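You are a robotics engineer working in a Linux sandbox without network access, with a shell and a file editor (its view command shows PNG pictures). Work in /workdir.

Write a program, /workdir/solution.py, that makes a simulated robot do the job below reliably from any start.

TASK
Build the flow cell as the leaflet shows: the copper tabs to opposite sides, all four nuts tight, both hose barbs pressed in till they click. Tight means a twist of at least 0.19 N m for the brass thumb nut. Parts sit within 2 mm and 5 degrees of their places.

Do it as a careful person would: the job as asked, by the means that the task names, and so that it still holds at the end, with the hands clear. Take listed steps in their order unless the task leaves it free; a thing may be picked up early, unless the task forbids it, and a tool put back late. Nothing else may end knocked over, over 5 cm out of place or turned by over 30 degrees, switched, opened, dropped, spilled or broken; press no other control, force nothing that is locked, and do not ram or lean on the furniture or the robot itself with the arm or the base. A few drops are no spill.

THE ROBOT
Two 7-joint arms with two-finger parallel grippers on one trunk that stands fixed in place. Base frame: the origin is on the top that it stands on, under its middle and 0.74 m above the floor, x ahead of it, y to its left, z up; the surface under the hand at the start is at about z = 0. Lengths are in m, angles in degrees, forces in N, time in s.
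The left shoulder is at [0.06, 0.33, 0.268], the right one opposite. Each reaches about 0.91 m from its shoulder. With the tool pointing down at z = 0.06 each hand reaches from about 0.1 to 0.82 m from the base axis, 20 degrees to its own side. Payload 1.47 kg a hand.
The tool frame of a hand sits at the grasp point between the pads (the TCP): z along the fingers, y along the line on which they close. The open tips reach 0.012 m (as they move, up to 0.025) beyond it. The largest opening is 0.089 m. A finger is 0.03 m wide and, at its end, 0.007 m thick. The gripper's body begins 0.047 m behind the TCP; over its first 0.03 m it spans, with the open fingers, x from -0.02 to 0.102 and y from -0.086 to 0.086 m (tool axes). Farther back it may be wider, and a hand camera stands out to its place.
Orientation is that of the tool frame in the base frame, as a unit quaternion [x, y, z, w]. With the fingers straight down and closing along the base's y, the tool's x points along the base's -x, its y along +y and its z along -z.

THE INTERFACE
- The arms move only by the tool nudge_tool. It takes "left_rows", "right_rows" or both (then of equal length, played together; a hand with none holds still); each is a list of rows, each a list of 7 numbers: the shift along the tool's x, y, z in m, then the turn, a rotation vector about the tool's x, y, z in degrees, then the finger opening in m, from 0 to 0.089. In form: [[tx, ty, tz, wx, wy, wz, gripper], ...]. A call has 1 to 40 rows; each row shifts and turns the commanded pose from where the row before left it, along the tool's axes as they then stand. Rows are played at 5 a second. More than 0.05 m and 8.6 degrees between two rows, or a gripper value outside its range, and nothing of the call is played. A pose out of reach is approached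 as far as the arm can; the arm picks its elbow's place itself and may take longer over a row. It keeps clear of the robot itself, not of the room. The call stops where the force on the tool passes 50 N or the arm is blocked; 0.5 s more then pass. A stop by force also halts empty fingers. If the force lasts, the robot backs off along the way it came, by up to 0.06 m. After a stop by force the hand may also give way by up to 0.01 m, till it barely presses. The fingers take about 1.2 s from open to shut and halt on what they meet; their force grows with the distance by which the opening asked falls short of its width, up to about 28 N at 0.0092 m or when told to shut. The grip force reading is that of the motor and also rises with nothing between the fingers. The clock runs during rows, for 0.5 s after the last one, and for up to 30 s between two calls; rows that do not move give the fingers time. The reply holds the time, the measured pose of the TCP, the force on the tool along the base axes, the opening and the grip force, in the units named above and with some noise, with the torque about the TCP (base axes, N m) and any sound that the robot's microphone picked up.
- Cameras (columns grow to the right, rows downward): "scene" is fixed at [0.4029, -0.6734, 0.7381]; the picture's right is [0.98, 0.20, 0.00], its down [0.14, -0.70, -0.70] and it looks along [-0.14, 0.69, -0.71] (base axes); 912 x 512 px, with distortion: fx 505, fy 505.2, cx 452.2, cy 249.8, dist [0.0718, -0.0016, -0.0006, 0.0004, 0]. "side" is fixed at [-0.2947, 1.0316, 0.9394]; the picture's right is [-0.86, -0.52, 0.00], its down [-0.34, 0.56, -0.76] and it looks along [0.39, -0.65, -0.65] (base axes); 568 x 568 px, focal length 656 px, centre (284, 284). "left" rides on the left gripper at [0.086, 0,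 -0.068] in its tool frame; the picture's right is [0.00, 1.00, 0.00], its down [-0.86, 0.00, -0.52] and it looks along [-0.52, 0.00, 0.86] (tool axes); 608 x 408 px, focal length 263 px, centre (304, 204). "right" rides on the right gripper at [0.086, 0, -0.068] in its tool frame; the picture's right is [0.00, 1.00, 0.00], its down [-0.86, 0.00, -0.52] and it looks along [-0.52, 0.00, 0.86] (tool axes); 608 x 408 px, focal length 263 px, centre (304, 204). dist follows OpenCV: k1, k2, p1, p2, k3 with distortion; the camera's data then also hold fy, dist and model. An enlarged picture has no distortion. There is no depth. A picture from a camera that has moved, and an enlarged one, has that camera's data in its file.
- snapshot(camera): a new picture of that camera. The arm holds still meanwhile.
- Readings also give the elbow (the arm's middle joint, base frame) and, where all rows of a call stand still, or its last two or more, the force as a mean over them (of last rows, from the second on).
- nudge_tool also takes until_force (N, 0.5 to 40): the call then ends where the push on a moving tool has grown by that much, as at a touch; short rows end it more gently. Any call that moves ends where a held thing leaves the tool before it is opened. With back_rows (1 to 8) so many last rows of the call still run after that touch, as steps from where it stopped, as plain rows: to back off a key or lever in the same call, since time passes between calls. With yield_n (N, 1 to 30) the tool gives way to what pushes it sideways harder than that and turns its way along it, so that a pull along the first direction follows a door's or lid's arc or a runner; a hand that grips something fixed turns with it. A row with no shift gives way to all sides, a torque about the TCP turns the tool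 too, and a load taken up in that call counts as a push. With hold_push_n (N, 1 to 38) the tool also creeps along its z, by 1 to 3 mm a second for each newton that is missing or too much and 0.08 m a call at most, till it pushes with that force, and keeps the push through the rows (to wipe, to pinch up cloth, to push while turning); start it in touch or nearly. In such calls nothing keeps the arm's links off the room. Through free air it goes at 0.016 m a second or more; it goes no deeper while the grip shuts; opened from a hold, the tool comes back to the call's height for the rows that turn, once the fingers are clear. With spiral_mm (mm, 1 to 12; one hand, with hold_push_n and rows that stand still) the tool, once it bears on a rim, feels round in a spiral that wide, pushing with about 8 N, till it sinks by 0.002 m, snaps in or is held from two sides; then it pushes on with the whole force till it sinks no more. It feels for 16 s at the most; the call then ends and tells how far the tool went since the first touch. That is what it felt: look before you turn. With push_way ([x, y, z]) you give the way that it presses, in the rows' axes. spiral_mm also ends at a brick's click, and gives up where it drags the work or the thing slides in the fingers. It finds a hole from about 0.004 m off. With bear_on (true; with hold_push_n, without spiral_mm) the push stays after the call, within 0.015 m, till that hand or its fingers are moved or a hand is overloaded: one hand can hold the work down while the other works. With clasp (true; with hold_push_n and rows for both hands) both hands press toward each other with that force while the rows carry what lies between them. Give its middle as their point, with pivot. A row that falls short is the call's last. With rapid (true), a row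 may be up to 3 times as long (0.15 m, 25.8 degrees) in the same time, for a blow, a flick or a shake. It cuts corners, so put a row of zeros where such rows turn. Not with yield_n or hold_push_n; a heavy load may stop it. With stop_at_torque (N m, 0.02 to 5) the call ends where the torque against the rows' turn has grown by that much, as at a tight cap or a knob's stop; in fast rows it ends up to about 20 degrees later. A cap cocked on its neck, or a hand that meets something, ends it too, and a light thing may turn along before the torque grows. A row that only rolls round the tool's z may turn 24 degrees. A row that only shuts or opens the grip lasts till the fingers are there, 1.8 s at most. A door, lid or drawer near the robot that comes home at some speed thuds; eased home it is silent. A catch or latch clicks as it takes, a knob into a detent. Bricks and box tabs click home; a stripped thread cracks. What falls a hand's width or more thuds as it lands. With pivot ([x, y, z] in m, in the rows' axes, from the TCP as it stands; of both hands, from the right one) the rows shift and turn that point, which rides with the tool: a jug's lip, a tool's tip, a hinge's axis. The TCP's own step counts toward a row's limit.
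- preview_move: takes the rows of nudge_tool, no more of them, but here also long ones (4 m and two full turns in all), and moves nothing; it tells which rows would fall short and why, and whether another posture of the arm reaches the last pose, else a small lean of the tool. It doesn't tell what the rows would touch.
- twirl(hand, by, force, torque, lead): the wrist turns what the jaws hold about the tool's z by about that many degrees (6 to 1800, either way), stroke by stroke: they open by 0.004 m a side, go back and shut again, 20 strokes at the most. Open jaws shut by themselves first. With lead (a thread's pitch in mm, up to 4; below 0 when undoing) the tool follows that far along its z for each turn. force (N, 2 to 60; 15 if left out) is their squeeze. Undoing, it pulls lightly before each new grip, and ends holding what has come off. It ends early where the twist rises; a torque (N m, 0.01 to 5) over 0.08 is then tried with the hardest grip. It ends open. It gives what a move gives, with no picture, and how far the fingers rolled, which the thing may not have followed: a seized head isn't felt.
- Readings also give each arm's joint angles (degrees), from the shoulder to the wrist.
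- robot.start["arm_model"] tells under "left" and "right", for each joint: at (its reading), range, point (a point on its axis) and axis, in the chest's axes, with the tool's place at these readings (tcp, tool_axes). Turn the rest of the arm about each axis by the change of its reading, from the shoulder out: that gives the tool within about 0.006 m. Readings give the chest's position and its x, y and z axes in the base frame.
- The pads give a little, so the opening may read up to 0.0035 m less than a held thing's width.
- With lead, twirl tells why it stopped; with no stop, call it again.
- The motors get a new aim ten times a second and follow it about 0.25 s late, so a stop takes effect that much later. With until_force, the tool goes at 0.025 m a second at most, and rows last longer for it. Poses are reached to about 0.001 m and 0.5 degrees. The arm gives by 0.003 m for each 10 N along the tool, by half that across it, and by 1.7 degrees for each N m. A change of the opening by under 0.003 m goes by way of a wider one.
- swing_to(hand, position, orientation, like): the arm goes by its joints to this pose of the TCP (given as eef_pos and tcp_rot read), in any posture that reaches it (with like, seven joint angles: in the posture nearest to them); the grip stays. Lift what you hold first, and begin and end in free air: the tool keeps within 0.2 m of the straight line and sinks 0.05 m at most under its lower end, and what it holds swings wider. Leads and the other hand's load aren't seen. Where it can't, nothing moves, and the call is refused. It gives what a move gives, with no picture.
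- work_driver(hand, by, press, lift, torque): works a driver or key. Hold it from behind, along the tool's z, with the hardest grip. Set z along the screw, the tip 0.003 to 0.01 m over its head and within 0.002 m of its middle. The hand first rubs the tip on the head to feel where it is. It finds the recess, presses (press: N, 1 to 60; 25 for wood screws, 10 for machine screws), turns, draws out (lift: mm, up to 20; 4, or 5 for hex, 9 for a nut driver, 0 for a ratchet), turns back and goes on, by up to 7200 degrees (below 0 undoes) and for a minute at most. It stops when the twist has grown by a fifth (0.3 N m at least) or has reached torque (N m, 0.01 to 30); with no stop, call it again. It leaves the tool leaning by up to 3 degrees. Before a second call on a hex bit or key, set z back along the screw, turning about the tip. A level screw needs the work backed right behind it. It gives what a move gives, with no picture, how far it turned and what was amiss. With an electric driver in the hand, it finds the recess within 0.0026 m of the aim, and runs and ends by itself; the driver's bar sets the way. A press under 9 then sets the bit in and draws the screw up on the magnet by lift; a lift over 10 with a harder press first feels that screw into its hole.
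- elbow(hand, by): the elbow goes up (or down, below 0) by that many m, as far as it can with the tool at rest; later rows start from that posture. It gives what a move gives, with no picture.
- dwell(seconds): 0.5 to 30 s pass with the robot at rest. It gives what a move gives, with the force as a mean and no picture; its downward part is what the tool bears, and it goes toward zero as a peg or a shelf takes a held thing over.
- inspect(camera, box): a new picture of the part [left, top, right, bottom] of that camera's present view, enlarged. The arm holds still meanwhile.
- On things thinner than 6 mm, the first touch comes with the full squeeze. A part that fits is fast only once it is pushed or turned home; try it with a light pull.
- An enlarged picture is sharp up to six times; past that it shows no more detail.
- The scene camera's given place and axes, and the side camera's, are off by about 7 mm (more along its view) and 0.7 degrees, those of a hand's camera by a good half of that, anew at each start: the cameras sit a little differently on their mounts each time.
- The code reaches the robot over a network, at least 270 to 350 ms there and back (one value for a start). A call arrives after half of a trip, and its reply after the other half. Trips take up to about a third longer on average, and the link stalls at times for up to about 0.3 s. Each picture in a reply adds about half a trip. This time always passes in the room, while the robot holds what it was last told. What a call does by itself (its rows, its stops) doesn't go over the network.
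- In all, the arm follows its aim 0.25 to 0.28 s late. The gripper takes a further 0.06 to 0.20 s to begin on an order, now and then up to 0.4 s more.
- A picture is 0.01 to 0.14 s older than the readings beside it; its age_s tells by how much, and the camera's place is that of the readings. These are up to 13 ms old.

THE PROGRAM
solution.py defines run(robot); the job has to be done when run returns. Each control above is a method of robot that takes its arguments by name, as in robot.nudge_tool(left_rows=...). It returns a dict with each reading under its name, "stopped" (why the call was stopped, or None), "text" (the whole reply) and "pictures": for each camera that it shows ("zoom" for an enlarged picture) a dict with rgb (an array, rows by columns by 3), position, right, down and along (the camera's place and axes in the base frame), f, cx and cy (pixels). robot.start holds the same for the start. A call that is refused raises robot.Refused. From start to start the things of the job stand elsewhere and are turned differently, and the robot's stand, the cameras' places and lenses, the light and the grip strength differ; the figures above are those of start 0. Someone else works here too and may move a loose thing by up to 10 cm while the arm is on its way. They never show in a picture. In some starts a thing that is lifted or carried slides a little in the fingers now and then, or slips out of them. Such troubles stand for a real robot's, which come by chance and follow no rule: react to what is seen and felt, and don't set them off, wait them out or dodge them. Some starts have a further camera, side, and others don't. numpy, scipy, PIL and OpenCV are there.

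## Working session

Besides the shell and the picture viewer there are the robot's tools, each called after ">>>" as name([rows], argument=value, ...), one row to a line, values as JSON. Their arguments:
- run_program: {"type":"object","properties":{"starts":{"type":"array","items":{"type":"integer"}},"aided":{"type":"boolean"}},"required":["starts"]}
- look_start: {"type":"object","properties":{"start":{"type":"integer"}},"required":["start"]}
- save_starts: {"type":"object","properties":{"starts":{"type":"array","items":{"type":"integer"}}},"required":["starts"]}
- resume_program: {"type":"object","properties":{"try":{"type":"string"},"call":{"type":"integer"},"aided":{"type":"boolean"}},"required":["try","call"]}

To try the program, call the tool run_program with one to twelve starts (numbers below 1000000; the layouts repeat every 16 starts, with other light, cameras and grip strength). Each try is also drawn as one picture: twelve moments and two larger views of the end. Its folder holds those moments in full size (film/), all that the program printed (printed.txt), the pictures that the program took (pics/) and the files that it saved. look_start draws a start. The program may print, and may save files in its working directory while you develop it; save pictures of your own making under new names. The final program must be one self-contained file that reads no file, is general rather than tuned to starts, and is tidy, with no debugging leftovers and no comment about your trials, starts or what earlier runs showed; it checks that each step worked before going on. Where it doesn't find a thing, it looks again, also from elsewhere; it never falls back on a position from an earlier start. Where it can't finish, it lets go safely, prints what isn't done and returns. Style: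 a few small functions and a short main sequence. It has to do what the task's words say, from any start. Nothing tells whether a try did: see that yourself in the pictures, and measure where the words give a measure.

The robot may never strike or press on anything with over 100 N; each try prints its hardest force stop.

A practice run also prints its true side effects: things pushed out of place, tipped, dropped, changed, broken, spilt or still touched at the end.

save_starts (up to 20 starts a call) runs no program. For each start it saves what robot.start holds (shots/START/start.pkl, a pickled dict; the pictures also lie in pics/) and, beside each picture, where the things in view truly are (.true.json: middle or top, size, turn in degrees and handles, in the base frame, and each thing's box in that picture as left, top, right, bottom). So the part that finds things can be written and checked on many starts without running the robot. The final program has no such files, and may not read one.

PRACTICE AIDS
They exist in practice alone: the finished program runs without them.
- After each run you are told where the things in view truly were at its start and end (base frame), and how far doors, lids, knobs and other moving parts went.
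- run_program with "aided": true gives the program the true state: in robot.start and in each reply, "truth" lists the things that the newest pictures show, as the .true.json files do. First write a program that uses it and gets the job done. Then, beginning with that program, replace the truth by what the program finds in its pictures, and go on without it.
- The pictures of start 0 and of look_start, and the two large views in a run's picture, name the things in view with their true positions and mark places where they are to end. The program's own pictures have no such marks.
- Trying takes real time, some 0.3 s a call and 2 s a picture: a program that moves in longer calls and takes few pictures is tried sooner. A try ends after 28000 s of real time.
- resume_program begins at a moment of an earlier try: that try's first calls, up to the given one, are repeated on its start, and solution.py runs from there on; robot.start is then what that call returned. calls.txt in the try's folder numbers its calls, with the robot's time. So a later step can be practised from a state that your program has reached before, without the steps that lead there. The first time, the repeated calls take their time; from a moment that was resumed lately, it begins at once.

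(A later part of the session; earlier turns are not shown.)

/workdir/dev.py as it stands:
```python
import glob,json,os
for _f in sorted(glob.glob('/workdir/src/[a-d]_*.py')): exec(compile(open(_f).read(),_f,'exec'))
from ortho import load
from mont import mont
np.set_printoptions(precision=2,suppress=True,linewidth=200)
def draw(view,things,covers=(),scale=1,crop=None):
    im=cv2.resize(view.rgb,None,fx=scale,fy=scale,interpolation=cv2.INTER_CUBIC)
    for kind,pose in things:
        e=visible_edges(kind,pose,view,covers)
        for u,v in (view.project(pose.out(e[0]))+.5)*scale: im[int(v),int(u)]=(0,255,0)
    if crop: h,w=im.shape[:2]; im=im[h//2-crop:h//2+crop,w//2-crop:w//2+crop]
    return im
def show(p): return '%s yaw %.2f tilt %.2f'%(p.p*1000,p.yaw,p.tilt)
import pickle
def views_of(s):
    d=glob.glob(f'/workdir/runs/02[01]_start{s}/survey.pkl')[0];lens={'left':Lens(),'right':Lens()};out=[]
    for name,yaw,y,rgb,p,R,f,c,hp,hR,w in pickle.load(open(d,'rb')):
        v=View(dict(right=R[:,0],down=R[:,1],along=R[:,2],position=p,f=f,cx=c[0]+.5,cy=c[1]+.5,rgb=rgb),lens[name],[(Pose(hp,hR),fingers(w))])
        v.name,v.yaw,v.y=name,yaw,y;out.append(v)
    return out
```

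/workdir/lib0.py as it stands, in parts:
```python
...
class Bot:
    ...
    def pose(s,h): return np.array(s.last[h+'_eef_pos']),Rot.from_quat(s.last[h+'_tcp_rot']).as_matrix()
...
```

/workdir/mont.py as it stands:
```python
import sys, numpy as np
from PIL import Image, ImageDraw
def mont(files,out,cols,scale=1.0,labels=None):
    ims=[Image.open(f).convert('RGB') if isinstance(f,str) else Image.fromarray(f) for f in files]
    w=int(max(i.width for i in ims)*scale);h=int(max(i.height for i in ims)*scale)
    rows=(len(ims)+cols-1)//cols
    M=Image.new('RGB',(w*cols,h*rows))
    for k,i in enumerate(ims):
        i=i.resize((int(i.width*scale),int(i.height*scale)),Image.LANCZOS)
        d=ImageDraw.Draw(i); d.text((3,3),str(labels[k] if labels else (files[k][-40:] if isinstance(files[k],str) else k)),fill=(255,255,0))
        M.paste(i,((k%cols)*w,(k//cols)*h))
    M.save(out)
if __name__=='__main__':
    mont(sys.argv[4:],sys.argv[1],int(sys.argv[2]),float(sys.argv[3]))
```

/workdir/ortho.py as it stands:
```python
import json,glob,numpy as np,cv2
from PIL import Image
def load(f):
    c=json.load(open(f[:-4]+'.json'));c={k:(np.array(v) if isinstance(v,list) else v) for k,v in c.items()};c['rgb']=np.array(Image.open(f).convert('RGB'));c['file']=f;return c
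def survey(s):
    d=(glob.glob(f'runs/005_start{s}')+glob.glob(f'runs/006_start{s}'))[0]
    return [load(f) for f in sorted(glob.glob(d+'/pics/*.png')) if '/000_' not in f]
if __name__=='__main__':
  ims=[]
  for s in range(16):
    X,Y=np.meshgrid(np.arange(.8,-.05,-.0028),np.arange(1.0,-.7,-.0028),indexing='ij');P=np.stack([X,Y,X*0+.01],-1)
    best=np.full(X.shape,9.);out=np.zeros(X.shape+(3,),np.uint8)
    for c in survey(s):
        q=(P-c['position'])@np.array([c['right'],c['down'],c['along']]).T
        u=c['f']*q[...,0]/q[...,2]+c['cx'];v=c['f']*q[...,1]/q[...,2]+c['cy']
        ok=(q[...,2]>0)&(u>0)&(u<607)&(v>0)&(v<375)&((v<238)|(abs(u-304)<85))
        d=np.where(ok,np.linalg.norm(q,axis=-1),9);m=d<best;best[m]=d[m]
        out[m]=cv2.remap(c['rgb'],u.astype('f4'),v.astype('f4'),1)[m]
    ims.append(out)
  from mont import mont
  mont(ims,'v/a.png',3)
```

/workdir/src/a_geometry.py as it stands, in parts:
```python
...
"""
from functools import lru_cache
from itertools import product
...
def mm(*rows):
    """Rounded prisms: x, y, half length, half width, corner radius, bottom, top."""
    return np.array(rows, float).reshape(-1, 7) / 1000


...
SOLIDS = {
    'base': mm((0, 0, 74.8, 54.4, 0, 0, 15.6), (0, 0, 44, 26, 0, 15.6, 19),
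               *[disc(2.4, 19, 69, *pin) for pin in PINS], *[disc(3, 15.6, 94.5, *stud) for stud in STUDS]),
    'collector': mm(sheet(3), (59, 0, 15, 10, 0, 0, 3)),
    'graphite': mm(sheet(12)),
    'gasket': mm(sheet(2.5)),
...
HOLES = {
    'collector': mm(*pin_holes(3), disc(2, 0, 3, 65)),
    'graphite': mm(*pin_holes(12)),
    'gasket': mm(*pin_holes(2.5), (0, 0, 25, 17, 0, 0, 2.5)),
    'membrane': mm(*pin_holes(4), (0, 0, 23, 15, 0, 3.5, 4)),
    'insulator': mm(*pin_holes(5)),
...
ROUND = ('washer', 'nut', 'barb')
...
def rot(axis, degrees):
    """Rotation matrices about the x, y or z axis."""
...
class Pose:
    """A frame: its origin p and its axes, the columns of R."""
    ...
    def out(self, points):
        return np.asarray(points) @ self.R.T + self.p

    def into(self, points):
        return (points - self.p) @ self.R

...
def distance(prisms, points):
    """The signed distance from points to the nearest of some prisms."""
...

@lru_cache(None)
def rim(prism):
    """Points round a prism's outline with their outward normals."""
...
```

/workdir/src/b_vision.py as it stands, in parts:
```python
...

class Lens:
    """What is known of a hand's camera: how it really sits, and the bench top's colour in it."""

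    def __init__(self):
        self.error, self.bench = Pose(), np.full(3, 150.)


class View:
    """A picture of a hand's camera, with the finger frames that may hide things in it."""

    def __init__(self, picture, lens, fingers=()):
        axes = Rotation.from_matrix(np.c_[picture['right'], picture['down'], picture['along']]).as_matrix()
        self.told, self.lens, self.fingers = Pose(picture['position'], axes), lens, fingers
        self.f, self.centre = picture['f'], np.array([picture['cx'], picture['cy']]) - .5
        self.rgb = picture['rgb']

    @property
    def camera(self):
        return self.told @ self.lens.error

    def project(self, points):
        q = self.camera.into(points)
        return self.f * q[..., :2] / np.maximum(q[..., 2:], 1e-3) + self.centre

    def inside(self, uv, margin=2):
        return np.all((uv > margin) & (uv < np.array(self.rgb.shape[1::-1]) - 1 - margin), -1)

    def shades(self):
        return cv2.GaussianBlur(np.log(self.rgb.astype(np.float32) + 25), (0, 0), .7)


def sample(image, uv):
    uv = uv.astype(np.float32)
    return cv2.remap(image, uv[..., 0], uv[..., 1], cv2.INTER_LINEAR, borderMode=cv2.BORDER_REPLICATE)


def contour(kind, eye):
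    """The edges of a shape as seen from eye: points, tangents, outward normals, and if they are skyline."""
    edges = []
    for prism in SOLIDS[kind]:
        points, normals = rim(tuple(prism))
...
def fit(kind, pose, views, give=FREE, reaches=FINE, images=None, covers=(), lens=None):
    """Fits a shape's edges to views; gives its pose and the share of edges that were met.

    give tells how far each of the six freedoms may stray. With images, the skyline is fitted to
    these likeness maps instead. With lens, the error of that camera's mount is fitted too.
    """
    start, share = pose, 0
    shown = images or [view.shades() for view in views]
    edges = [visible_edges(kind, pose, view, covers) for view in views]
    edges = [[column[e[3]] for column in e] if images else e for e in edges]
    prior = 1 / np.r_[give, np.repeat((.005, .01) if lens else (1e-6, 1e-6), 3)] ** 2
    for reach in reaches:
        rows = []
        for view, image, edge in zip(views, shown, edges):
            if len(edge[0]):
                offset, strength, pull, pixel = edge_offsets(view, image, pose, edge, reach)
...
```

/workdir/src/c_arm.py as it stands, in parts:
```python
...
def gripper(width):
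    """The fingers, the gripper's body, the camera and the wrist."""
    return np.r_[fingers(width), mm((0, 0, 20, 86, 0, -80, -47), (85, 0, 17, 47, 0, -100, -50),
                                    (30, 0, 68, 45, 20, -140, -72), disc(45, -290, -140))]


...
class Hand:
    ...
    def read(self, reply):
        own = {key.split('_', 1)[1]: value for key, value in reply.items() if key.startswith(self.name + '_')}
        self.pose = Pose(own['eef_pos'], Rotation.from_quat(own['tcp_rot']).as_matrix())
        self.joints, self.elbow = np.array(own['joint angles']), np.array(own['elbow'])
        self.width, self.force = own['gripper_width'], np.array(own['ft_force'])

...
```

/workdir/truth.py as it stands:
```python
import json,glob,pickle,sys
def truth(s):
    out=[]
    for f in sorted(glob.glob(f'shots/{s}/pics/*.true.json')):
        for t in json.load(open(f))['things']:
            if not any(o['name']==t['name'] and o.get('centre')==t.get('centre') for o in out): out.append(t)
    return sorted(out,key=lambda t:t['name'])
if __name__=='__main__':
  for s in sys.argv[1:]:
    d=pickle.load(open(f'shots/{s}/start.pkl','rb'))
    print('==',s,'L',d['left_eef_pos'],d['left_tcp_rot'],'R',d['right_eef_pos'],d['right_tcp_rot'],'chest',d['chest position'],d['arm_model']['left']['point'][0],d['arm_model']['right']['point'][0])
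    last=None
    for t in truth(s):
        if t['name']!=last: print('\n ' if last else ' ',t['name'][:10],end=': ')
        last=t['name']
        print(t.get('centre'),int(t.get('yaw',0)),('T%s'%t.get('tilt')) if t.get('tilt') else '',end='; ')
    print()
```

View /workdir/v/a.png

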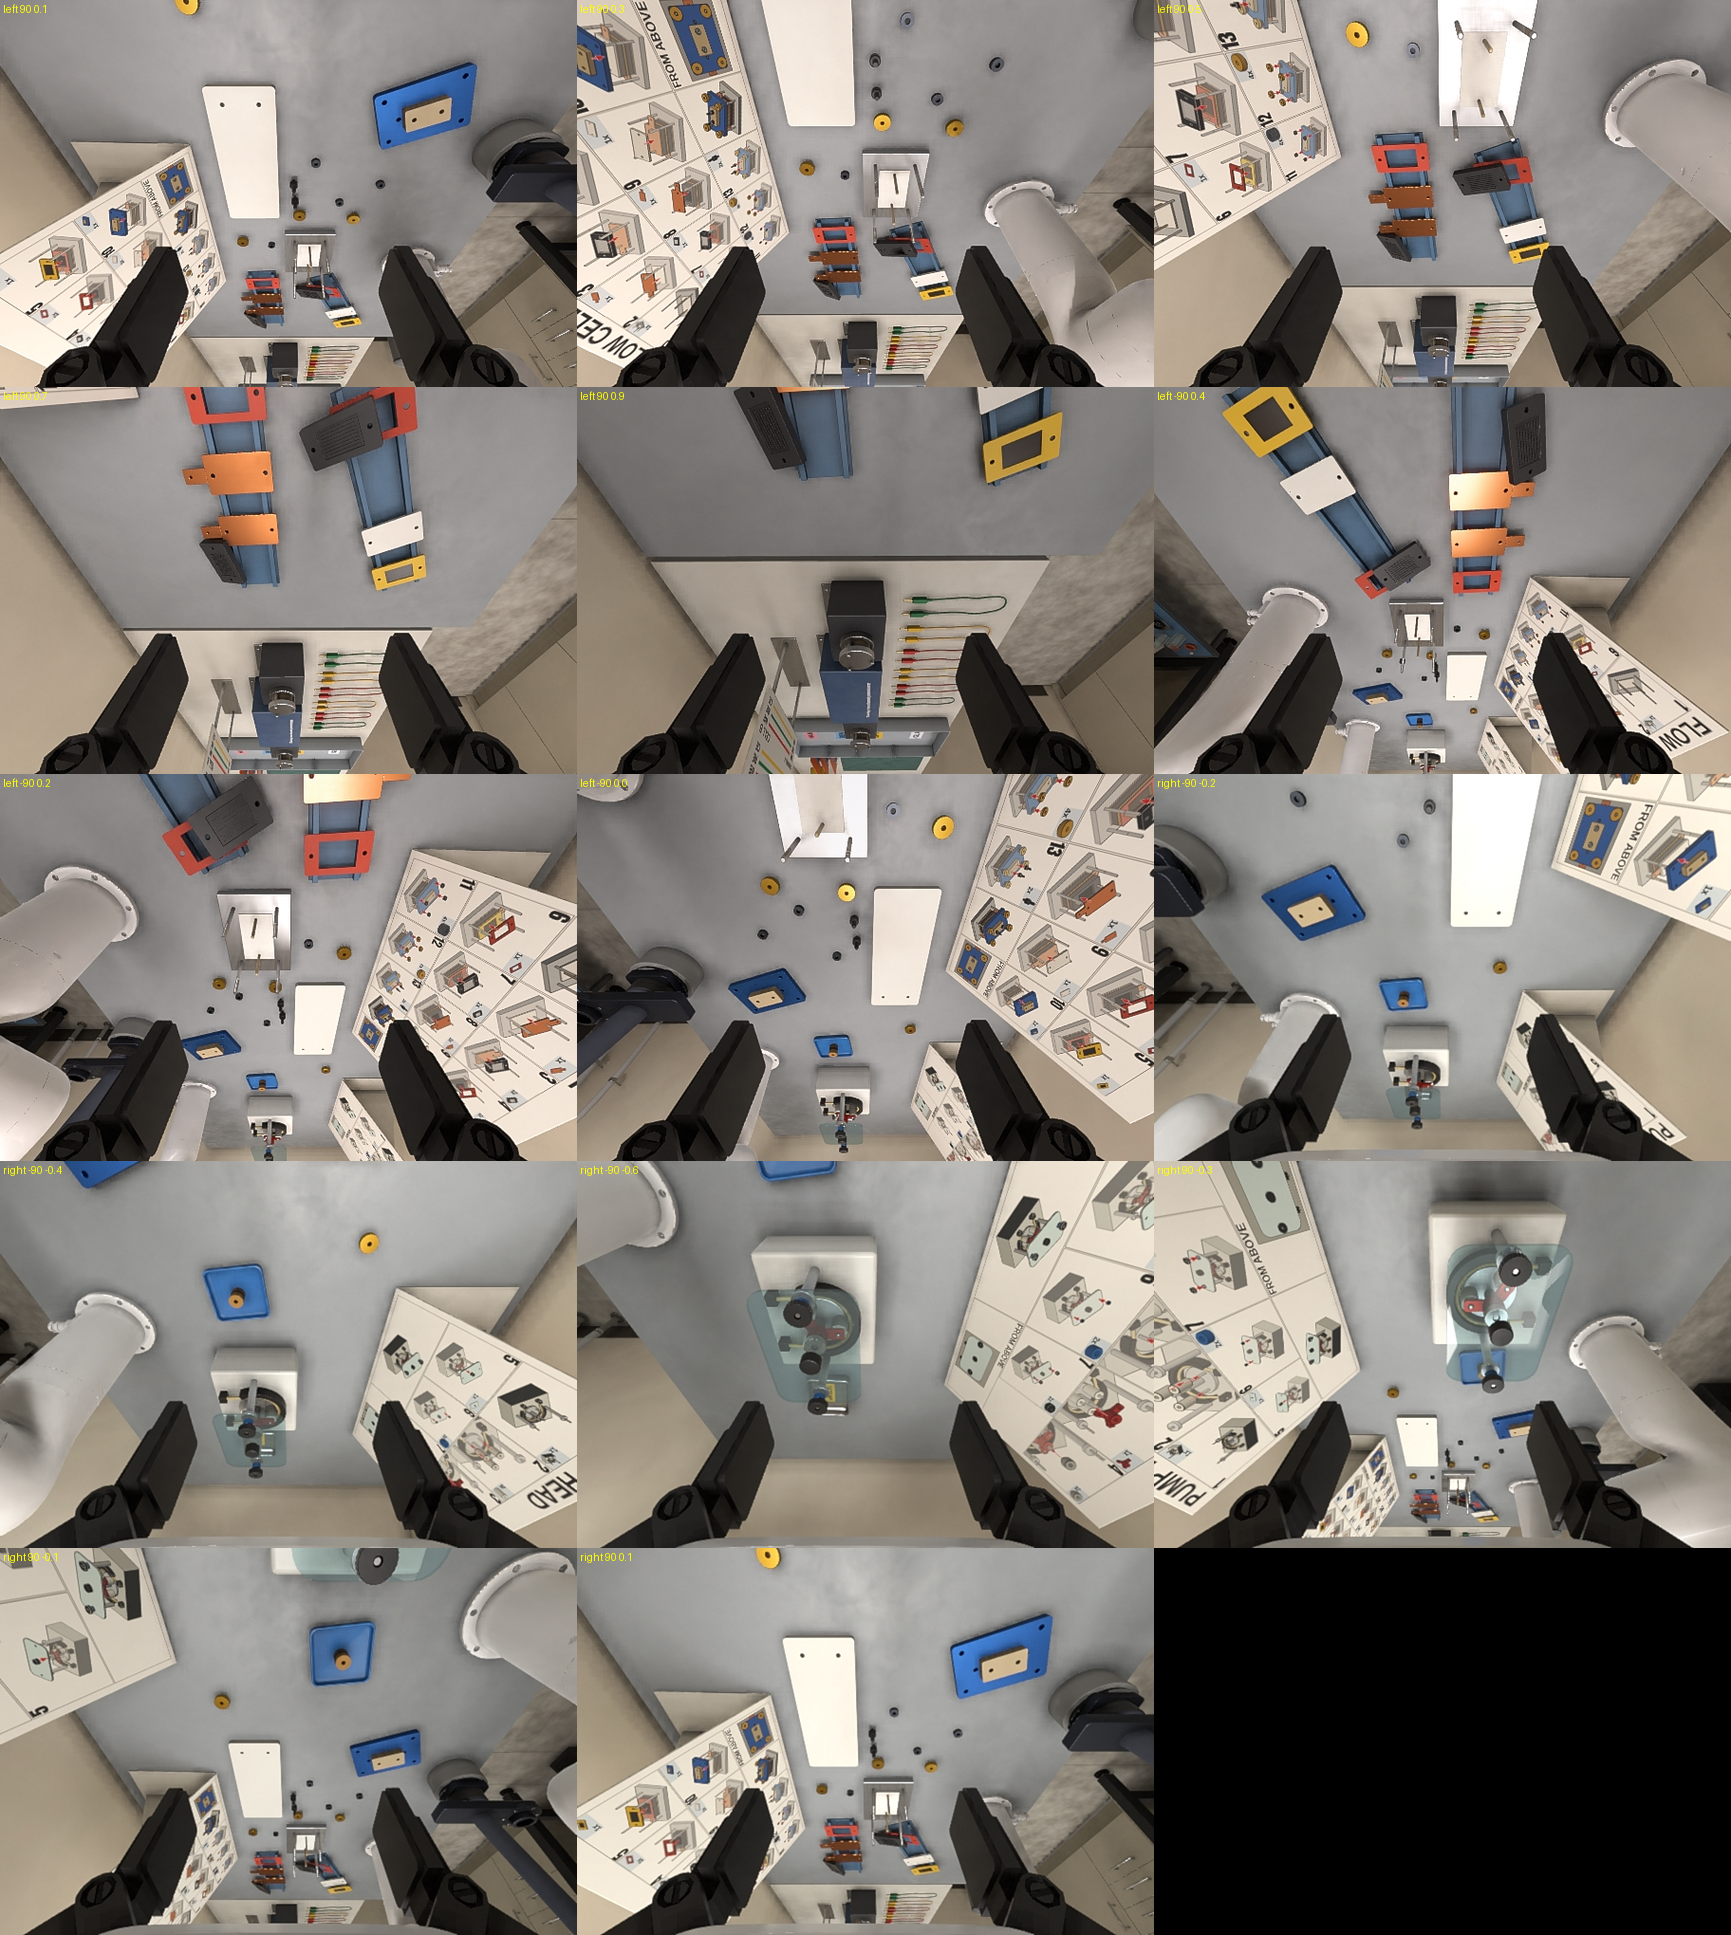

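```bash
cd /workdir; cat > t.py <<'E'
from dev import *
from truth import truth
K={'curre':'collector','graph':'graphite','gaske':'gasket','membr':'membrane','insul':'insulator','end p':'end plate','sprin':'washer','brass':'nut'}
def feats(rgb):
    l=np.log(rgb.astype('f4')+8);return np.stack([l[...,0]-l[...,1],l[...,1]-l[...,2],l.max(-1)],-1)
def ok(v,P):
    uv=v.project(P);d=P-v.camera.p;a=np.degrees(np.arctan2(np.hypot(d[...,0],d[...,1]),-d[...,2]))
    return uv,v.inside(uv)&(uv[...,1]<375)&((uv[...,1]<238)|(abs(uv[...,0]-304)<85))&(a<58)&(v.camera.into(P)[...,2]>0),a
G=np.stack([*np.meshgrid(np.arange(.1,.5,.01),np.arange(-.65,.9,.01),indexing='ij'),np.zeros((40,155))],-1)
rows={}
for s in range(16):
    vs=views_of(s)
    for name in('left','right'):
        F=[]
        for v in vs:
            if v.name==name:
                uv,m,a=ok(v,G);F.append(sample(feats(v.rgb),uv)[m])
        c=np.median(np.concatenate(F),0)
        per=[]
        for v,f in zip([v for v in vs if v.name==name],F):
            near=np.linalg.norm(f[:,:2]-c[:2],axis=1)<.06
            v.b=np.median(f[near],0);per.append((near.mean(),*v.b))
        per=np.array(per)
        print(s,name,c,'share min %.2f'%per[:,0].min(),'sd',per[:,1:].std(0))
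    for t in truth(s):
        k=K[t['name'][:5]];pose=Pose(t['centre'],rot('z',t['yaw']))
        if k in('gasket','membrane'): pts=[(x,y,.001) for x in(-.034,.034) for y in(-.014,.014)]
        elif k=='end plate': pts=[(x,y,0) for x in(-.03,0,.03) for y in(-.035,.035)]
        elif k in('nut','washer'): pts=[(x,y,0) for x in(-.003,.003) for y in (-.003,.003)]
        else: pts=[(x,y,.002) for x in(-.025,0,.015) for y in(-.012,.012)]
        P=pose.out(np.array(pts))[None]
        for v in vs:
            uv,m,a=ok(v,P)
            if m.all(): rows.setdefault(k,[]).append((a.mean(),*(np.median(sample(feats(v.rgb),uv)[0],0)-v.b)))
for k,r in rows.items():
    r=np.array(r)
    for lo,hi in((0,22),(22,35),(35,58)):
        q=r[(r[:,0]>=lo)&(r[:,0]<hi)]
        print('%-10s %2d-%2d n%3d'%(k,lo,hi,len(q)),*[np.percentile(q[:,i],[5,25,50,75,95]) for i in(1,2,3)])
E
python3 t.py
```

```text
0 left [-0.05 -0.03  5.14] share min 0.25 sd [0.   0.   0.24]
0 right [-0.04 -0.03  5.17] share min 0.81 sd [0.   0.   0.05]
1 left [-0.03  0.01  5.  ] share min 0.60 sd [0.   0.   0.05]
1 right [0.   0.01 5.01] share min 0.76 sd [0.   0.   0.03]
2 left [0.02 0.01 5.07] share min 0.66 sd [0.   0.   0.07]
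2 right [-0.    0.02  5.13] share min 0.77 sd [0.   0.   0.05]
3 left [-0.03 -0.02  5.04] share min 0.14 sd [0.01 0.   0.15]
3 right [ 0.01 -0.01  5.05] share min 0.70 sd [0.   0.   0.04]
4 left [-0.03 -0.03  5.16] share min 0.31 sd [0.   0.   0.13]
4 right [-0.03 -0.03  5.22] share min 0.73 sd [0.   0.   0.05]
5 left [0.05 0.02 5.13] share min 0.53 sd [0.   0.   0.07]
5 right [ 0.   -0.01  5.26] share min 0.82 sd [0.   0.   0.06]
6 left [-0.03 -0.03  5.05] share min 0.24 sd [0.01 0.   0.2 ]
6 right [-0.03 -0.02  5.11] share min 0.66 sd [0.   0.   0.03]
7 left [0.   0.03 4.97] share min 0.33 sd [0.01 0.   0.08]
7 right [0.03 0.06 5.16] share min 0.76 sd [0.   0.   0.03]
8 left [0.03 0.09 5.17] share min 0.61 sd [0.   0.   0.06]
8 right [0.19 0.16 5.17] share min 0.71 sd [0.   0.   0.09]
9 left [-0.05 -0.05  4.99] share min 0.64 sd [0.   0.   0.04]
9 right [-0.04 -0.04  5.01] share min 0.60 sd [0.   0.   0.08]
10 left [-0.01  0.02  5.1 ] share min 0.56 sd [0.   0.   0.04]
10 right [-0.05 -0.02  5.04] share min 0.75 sd [0.   0.   0.06]
11 left [-0.02 -0.    5.19] share min 0.22 sd [0.01 0.   0.19]
11 right [-0.05  0.    5.25] share min 0.79 sd [0.   0.   0.07]
12 left [-0.03  0.    4.84] share min 0.21 sd [0.01 0.   0.21]
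12 right [-0.04 -0.01  4.96] share min 0.72 sd [0.   0.   0.05]
13 left [0.08 0.08 5.04] share min 0.27 sd [0.01 0.   0.08]
13 right [0.01 0.06 5.07] share min 0.76 sd [0.   0.   0.04]
14 left [0.01 0.04 5.1 ] share min 0.67 sd [0.   0.   0.03]
14 right [0.03 0.08 5.06] share min 0.63 sd [0.   0.   0.06]
15 left [0.03 0.02 5.18] share min 0.65 sd [0.   0.   0.03]
15 right [0.03 0.02 4.95] share min 0.76 sd [0.  0.  0.1]
nut         0-22 n 38 [-0.03  0.03  0.08  0.17  0.23] [0.05 0.2  0.64 0.82 0.93] [-0.01  0.31  0.37  0.43  0.51]
nut        22-35 n 62 [0.07 0.17 0.25 0.27 0.31] [0.55 0.83 0.94 1.01 1.08] [-0.17 -0.01  0.2   0.35  0.51]
nut        35-58 n163 [0.19 0.26 0.28 0.3  0.33] [0.49 0.85 0.96 1.04 1.12] [-0.54 -0.34 -0.21 -0.12  0.04]
collector   0-22 n 27 [0.01 0.09 0.37 0.43 0.47] [0.1  0.21 0.42 0.47 0.49] [0.31 0.39 0.42 0.47 0.52]
collector  22-35 n 31 [0.06 0.36 0.43 0.46 0.49] [0.09 0.4  0.47 0.49 0.5 ] [-0.25  0.29  0.37  0.45  0.49]
collector  35-58 n 80 [0.16 0.51 0.53 0.54 0.54] [0.04 0.48 0.52 0.54 0.56] [-0.46 -0.27 -0.17 -0.09  0.03]
end plate   0-22 n  4 [-0.63 -0.63 -0.62 -0.62 -0.61] [-0.5  -0.49 -0.49 -0.49 -0.48] [0.29 0.32 0.34 0.38 0.46]
end plate  22-35 n 17 [-0.63 -0.62 -0.62 -0.6  -0.57] [-0.51 -0.5  -0.49 -0.49 -0.46] [-0.06 -0.    0.15  0.2   0.26]
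end plate  35-58 n 43 [-0.6  -0.58 -0.55 -0.48 -0.29] [-0.51 -0.49 -0.47 -0.45 -0.28] [-0.44 -0.3  -0.19  0.01  0.12]
gasket      0-22 n 17 [0.38 0.4  0.75 0.79 0.81] [0.06 0.09 0.16 0.18 0.2 ] [-0.3  -0.22  0.08  0.21  0.31]
gasket     22-35 n 41 [0.45 0.75 0.82 0.85 0.87] [0.09 0.13 0.19 0.21 0.23] [-0.14  0.09  0.2   0.25  0.31]
gasket     35-58 n 86 [0.34 0.65 0.84 0.88 0.91] [0.04 0.12 0.2  0.24 0.27] [-0.52 -0.02  0.15  0.21  0.29]
graphite    0-22 n 19 [0.02 0.02 0.02 0.03 0.03] [-0.01 -0.01 -0.    0.    0.01] [-0.93 -0.64 -0.55 -0.49 -0.39]
graphite   22-35 n 24 [0.02 0.02 0.02 0.03 0.03] [-0.01 -0.   -0.    0.    0.01] [-0.91 -0.78 -0.69 -0.61 -0.48]
graphite   35-58 n 86 [0.02 0.02 0.03 0.03 0.04] [-0.01 -0.    0.    0.01  0.02] [-1.01 -0.88 -0.79 -0.74 -0.59]Traceback (most recent call last):
  File "/workdir/t.py", line 39, in <module>
    print('%-10s %2d-%2d n%3d'%(k,lo,hi,len(q)),*[np.percentile(q[:,i],[5,25,50,75,95]) for i in(1,2,3)])
                                                  ~~~~~~~~~~~~~^^^^^^^^^^^^^^^^^^^^^^^^
    return _quantile_unchecked(
        a, q, axis, out, overwrite_input, method, keepdims, weights)
    return _ureduce(a,
                    func=_quantile_ureduce_func,
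    ...<5 lines>...
                    overwrite_input=overwrite_input,
                    method=method)
    r = func(a, **kwargs)
    result = _quantile(arr,
                       quantiles=q,
    ...<2 lines>...
                       out=out,
                       weights=wgt)
    slices_having_nans = np.isnan(arr[-1, ...])
                                  ~~~^^^^^^^^^
IndexError: index -1 is out of bounds for axis 0 with size 0
```

```bash
cd /workdir; python3 - <<'E'
import re
s=open('src/b_vision.py').read()
old=s[s.index('class Lens:'):s.index('def sample(')]
new='''class Lens:
    """What is known of a hand's camera: how it really sits, and the bench top's tint in it."""

    def __init__(self):
        self.error, self.tint = Pose(), np.zeros(2)


class View:
    """A picture of a hand's camera, with the finger frames that may hide things in it."""

    def __init__(self, picture, lens, fingers=()):
        axes = Rotation.from_matrix(np.c_[picture['right'], picture['down'], picture['along']]).as_matrix()
        self.told, self.lens, self.fingers = Pose(picture['position'], axes), lens, fingers
        self.f, self.centre = picture['f'], np.array([picture['cx'], picture['cy']]) - .5
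        self.rgb = picture['rgb']

    @property
    def camera(self):
        return self.told @ self.lens.error

    def project(self, points):
        q = self.camera.into(points)
        return self.f * q[..., :2] / np.maximum(q[..., 2:], 1e-3) + self.centre

    def inside(self, uv, margin=2):
        return np.all((uv > margin) & (uv < np.array(self.rgb.shape[1::-1]) - 1 - margin), -1)

    @cached_property
    def shades(self):
        return cv2.GaussianBlur(np.log(self.rgb.astype(np.float32) + 25), (0, 0), .7)

    @cached_property
    def colours(self):
        """Red over green, green over blue and brightness, as logarithms."""
        light = np.log(cv2.GaussianBlur(self.rgb.astype(np.float32), (0, 0), .5) + 8)
        return np.dstack([-np.diff(light), light.max(2)])

    @cached_property
    def tones(self):
        """The colours against that of the bench top."""
        seen = self.bench_samples()
        seen = seen[np.argsort(np.linalg.norm(seen[:, :2] - self.lens.tint, axis=1))[:len(seen) // 3]]
        return self.colours - np.float32([*self.lens.tint, np.median(seen[:, 2])])

    @cached_property
    def unmasked(self):
        """Where the picture shows something other than the gripper."""
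        mask = np.ones(self.rgb.shape[:2], np.float32)
        mask[int(.92 * len(mask)):] = 0
        for frame, prisms in self.fingers:
            for prism in prisms:
                outline = self.project(frame.out(corners(prism[None] + mm((0, 0, 3, 3, 0, -3, 3)))))
                cv2.fillConvexPoly(mask, cv2.convexHull(outline.astype(np.int32)), 0)
        return mask

    def trust(self, points):
        """How well a grid of points shows: near, in the open, and neither in the glare nor at a graze."""
        uv, ray = self.project(points), self.camera.p - points
        reach = np.linalg.norm(ray, axis=-1)
        slant = np.interp(np.degrees(np.arccos(ray[..., 2] / reach)), (15, 32, 55, 62), (.02, 1, 1, 0))
        return self.inside(uv) * sample(self.unmasked, uv) * slant / reach ** 2

    def bench_samples(self):
        points = level((.3, self.camera.p[1]), (.25, .5), .005)
        return sample(self.colours, self.project(points))[self.trust(points) > 1]


def level(middle, half, step):
    """A grid of points on the bench top."""
    x, y = (np.arange(m - h, m + h, step) for m, h in zip(middle, half))
    return np.stack(np.meshgrid(x, y, [0], indexing='ij'), -1)[:, :, 0]


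'''
s=s.replace(old,new).replace('view.shades()','view.shades')
open('src/b_vision.py','w').write(s)
s=open('src/a_geometry.py').read()
s=s.replace('from functools import lru_cache','from functools import cached_property, lru_cache')
s=s.replace('''@lru_cache(None)
def rim(''','''def corners(prisms):
    return np.array([(x + i * a, y + j * b, z) for x, y, a, b, _, *ends in prisms
                     for i, j, z in product((1, -1), (1, -1), ends)])


@lru_cache(None)
def rim(''')
open('src/a_geometry.py','w').write(s)
E
cat > src/b_zfind.py <<'E'
# ---------------------------------------------------------------- finding things by colour

CELL = .002
DARK, WHITE = ((-.12, .1), (-.14, .08), (-3, -.65)), ((-.03, .12), (-.05, .1), (.3, 2))
COLOURS = {'collector': ((.35, .62), (.38, .65), (-.8, 1)), 'gasket': ((.7, 1.1), (.05, .3), (-.5, 1)),
           'membrane': ((.1, .33), (.7, 1.4), (-.3, 1)), 'nut': ((.1, .35), (.7, 1.4), (-.7, 1)),
           'end plate': ((-.8, -.48), (-.65, -.42), (-.7, 1)), 'graphite': DARK, 'washer': DARK, 'barb': DARK,
           'insulator': WHITE, 'base': WHITE,
           'rack': ((-.45, -.2), (-.36, -.15), (-1, .3)), 'bench': ((0, 0), (0, 0), (-.25, .2))}
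SECTIONS = {'collector': (.014, .003), 'gasket': (.014, .002), 'membrane': (.014, .0039), 'insulator': (.014, .004),
            'graphite': (0, .01), 'end plate': (0, .01), 'washer': (0, .004), 'nut': (0, .007), 'barb': (0, .015),
            'base': (0, .018)}


def likeness(kind, tones):
    """How much some tones look like a kind of thing, from 0 to 1."""
    low, high = np.float32(COLOURS[kind]).T
    miss = np.maximum(np.maximum(low - tones, tones - high), 0) / np.float32([.12, .15, .22])
    return np.exp(-np.sum(miss ** 2, -1))


@lru_cache(None)
def templates(kind):
    """Filters that answer to a part's cross section, with the yaw of each."""
    half = np.hypot(*np.abs(corners(SOLIDS[kind])[:, :2]).max(0)) + .012
    half, found = CELL * (half // CELL), []
    for yaw in range(0, 1 if kind in ROUND else 360 if kind == 'collector' else 180, 6):
        points = level((CELL / 2, CELL / 2), (half + CELL / 2, half + CELL / 2), CELL)[:round(2 * half / CELL) + 1, :round(2 * half / CELL) + 1]
        points = points @ rot('z', yaw) + SECTIONS[kind][1] * Z
        gap = distance(SOLIDS[kind] + mm((0, 0, 0, 0, 0, 0, 0)), points)
        solid = gap < 0
        if kind in ('gasket', 'membrane'):
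            solid &= distance(HOLES[kind], points) > 0
        ring = ~solid & (gap < .011) & ((gap > .003) | (gap < 0))
        found.append((yaw, np.float32(solid / solid.sum() - ring / ring.sum())))
    return found
E
cat > t.py <<'E'
from dev import *
ims=[]
for s in range(16):
    vs=views_of(s)
    for name in('left','right'):
        own=[v for v in vs if v.name==name]
        own[0].lens.tint=np.median(np.concatenate([v.bench_samples() for v in own]),0)[:2]
    G=level((.35,.15),(.4,.85),.003)+.008*Z
    W=np.array([v.trust(G) for v in vs]);T=np.array([sample(v.tones,v.project(G)) for v in vs])
    F=(T*W[...,None]).sum(0)/(W.sum(0)[...,None]+1e-9)
    im=np.clip(np.dstack([F[...,0]*150+128,F[...,1]*150+128,F[...,2]*120+128]),0,255).astype('u1')
    B=(likeness('bench',T*np.float32([3,3,1]))*W).sum(0)/(W.sum(0)+1e-9)
    rgb=(np.array([sample(v.rgb,v.project(G)) for v in vs])*W[...,None]).sum(0)/(W.sum(0)[...,None]+1e-9)
    if s in (0,2,3,8,9,12):
      ims+=[rgb.astype('u1')[::-1,::-1],np.dstack([B*255]*3).astype('u1')[::-1,::-1],np.dstack([np.minimum(W.sum(0)*15,255)]*3).astype('u1')[::-1,::-1]]
mont(ims,'v/a.png',3)
E
python3 t.py
```

```text
(no output)
```

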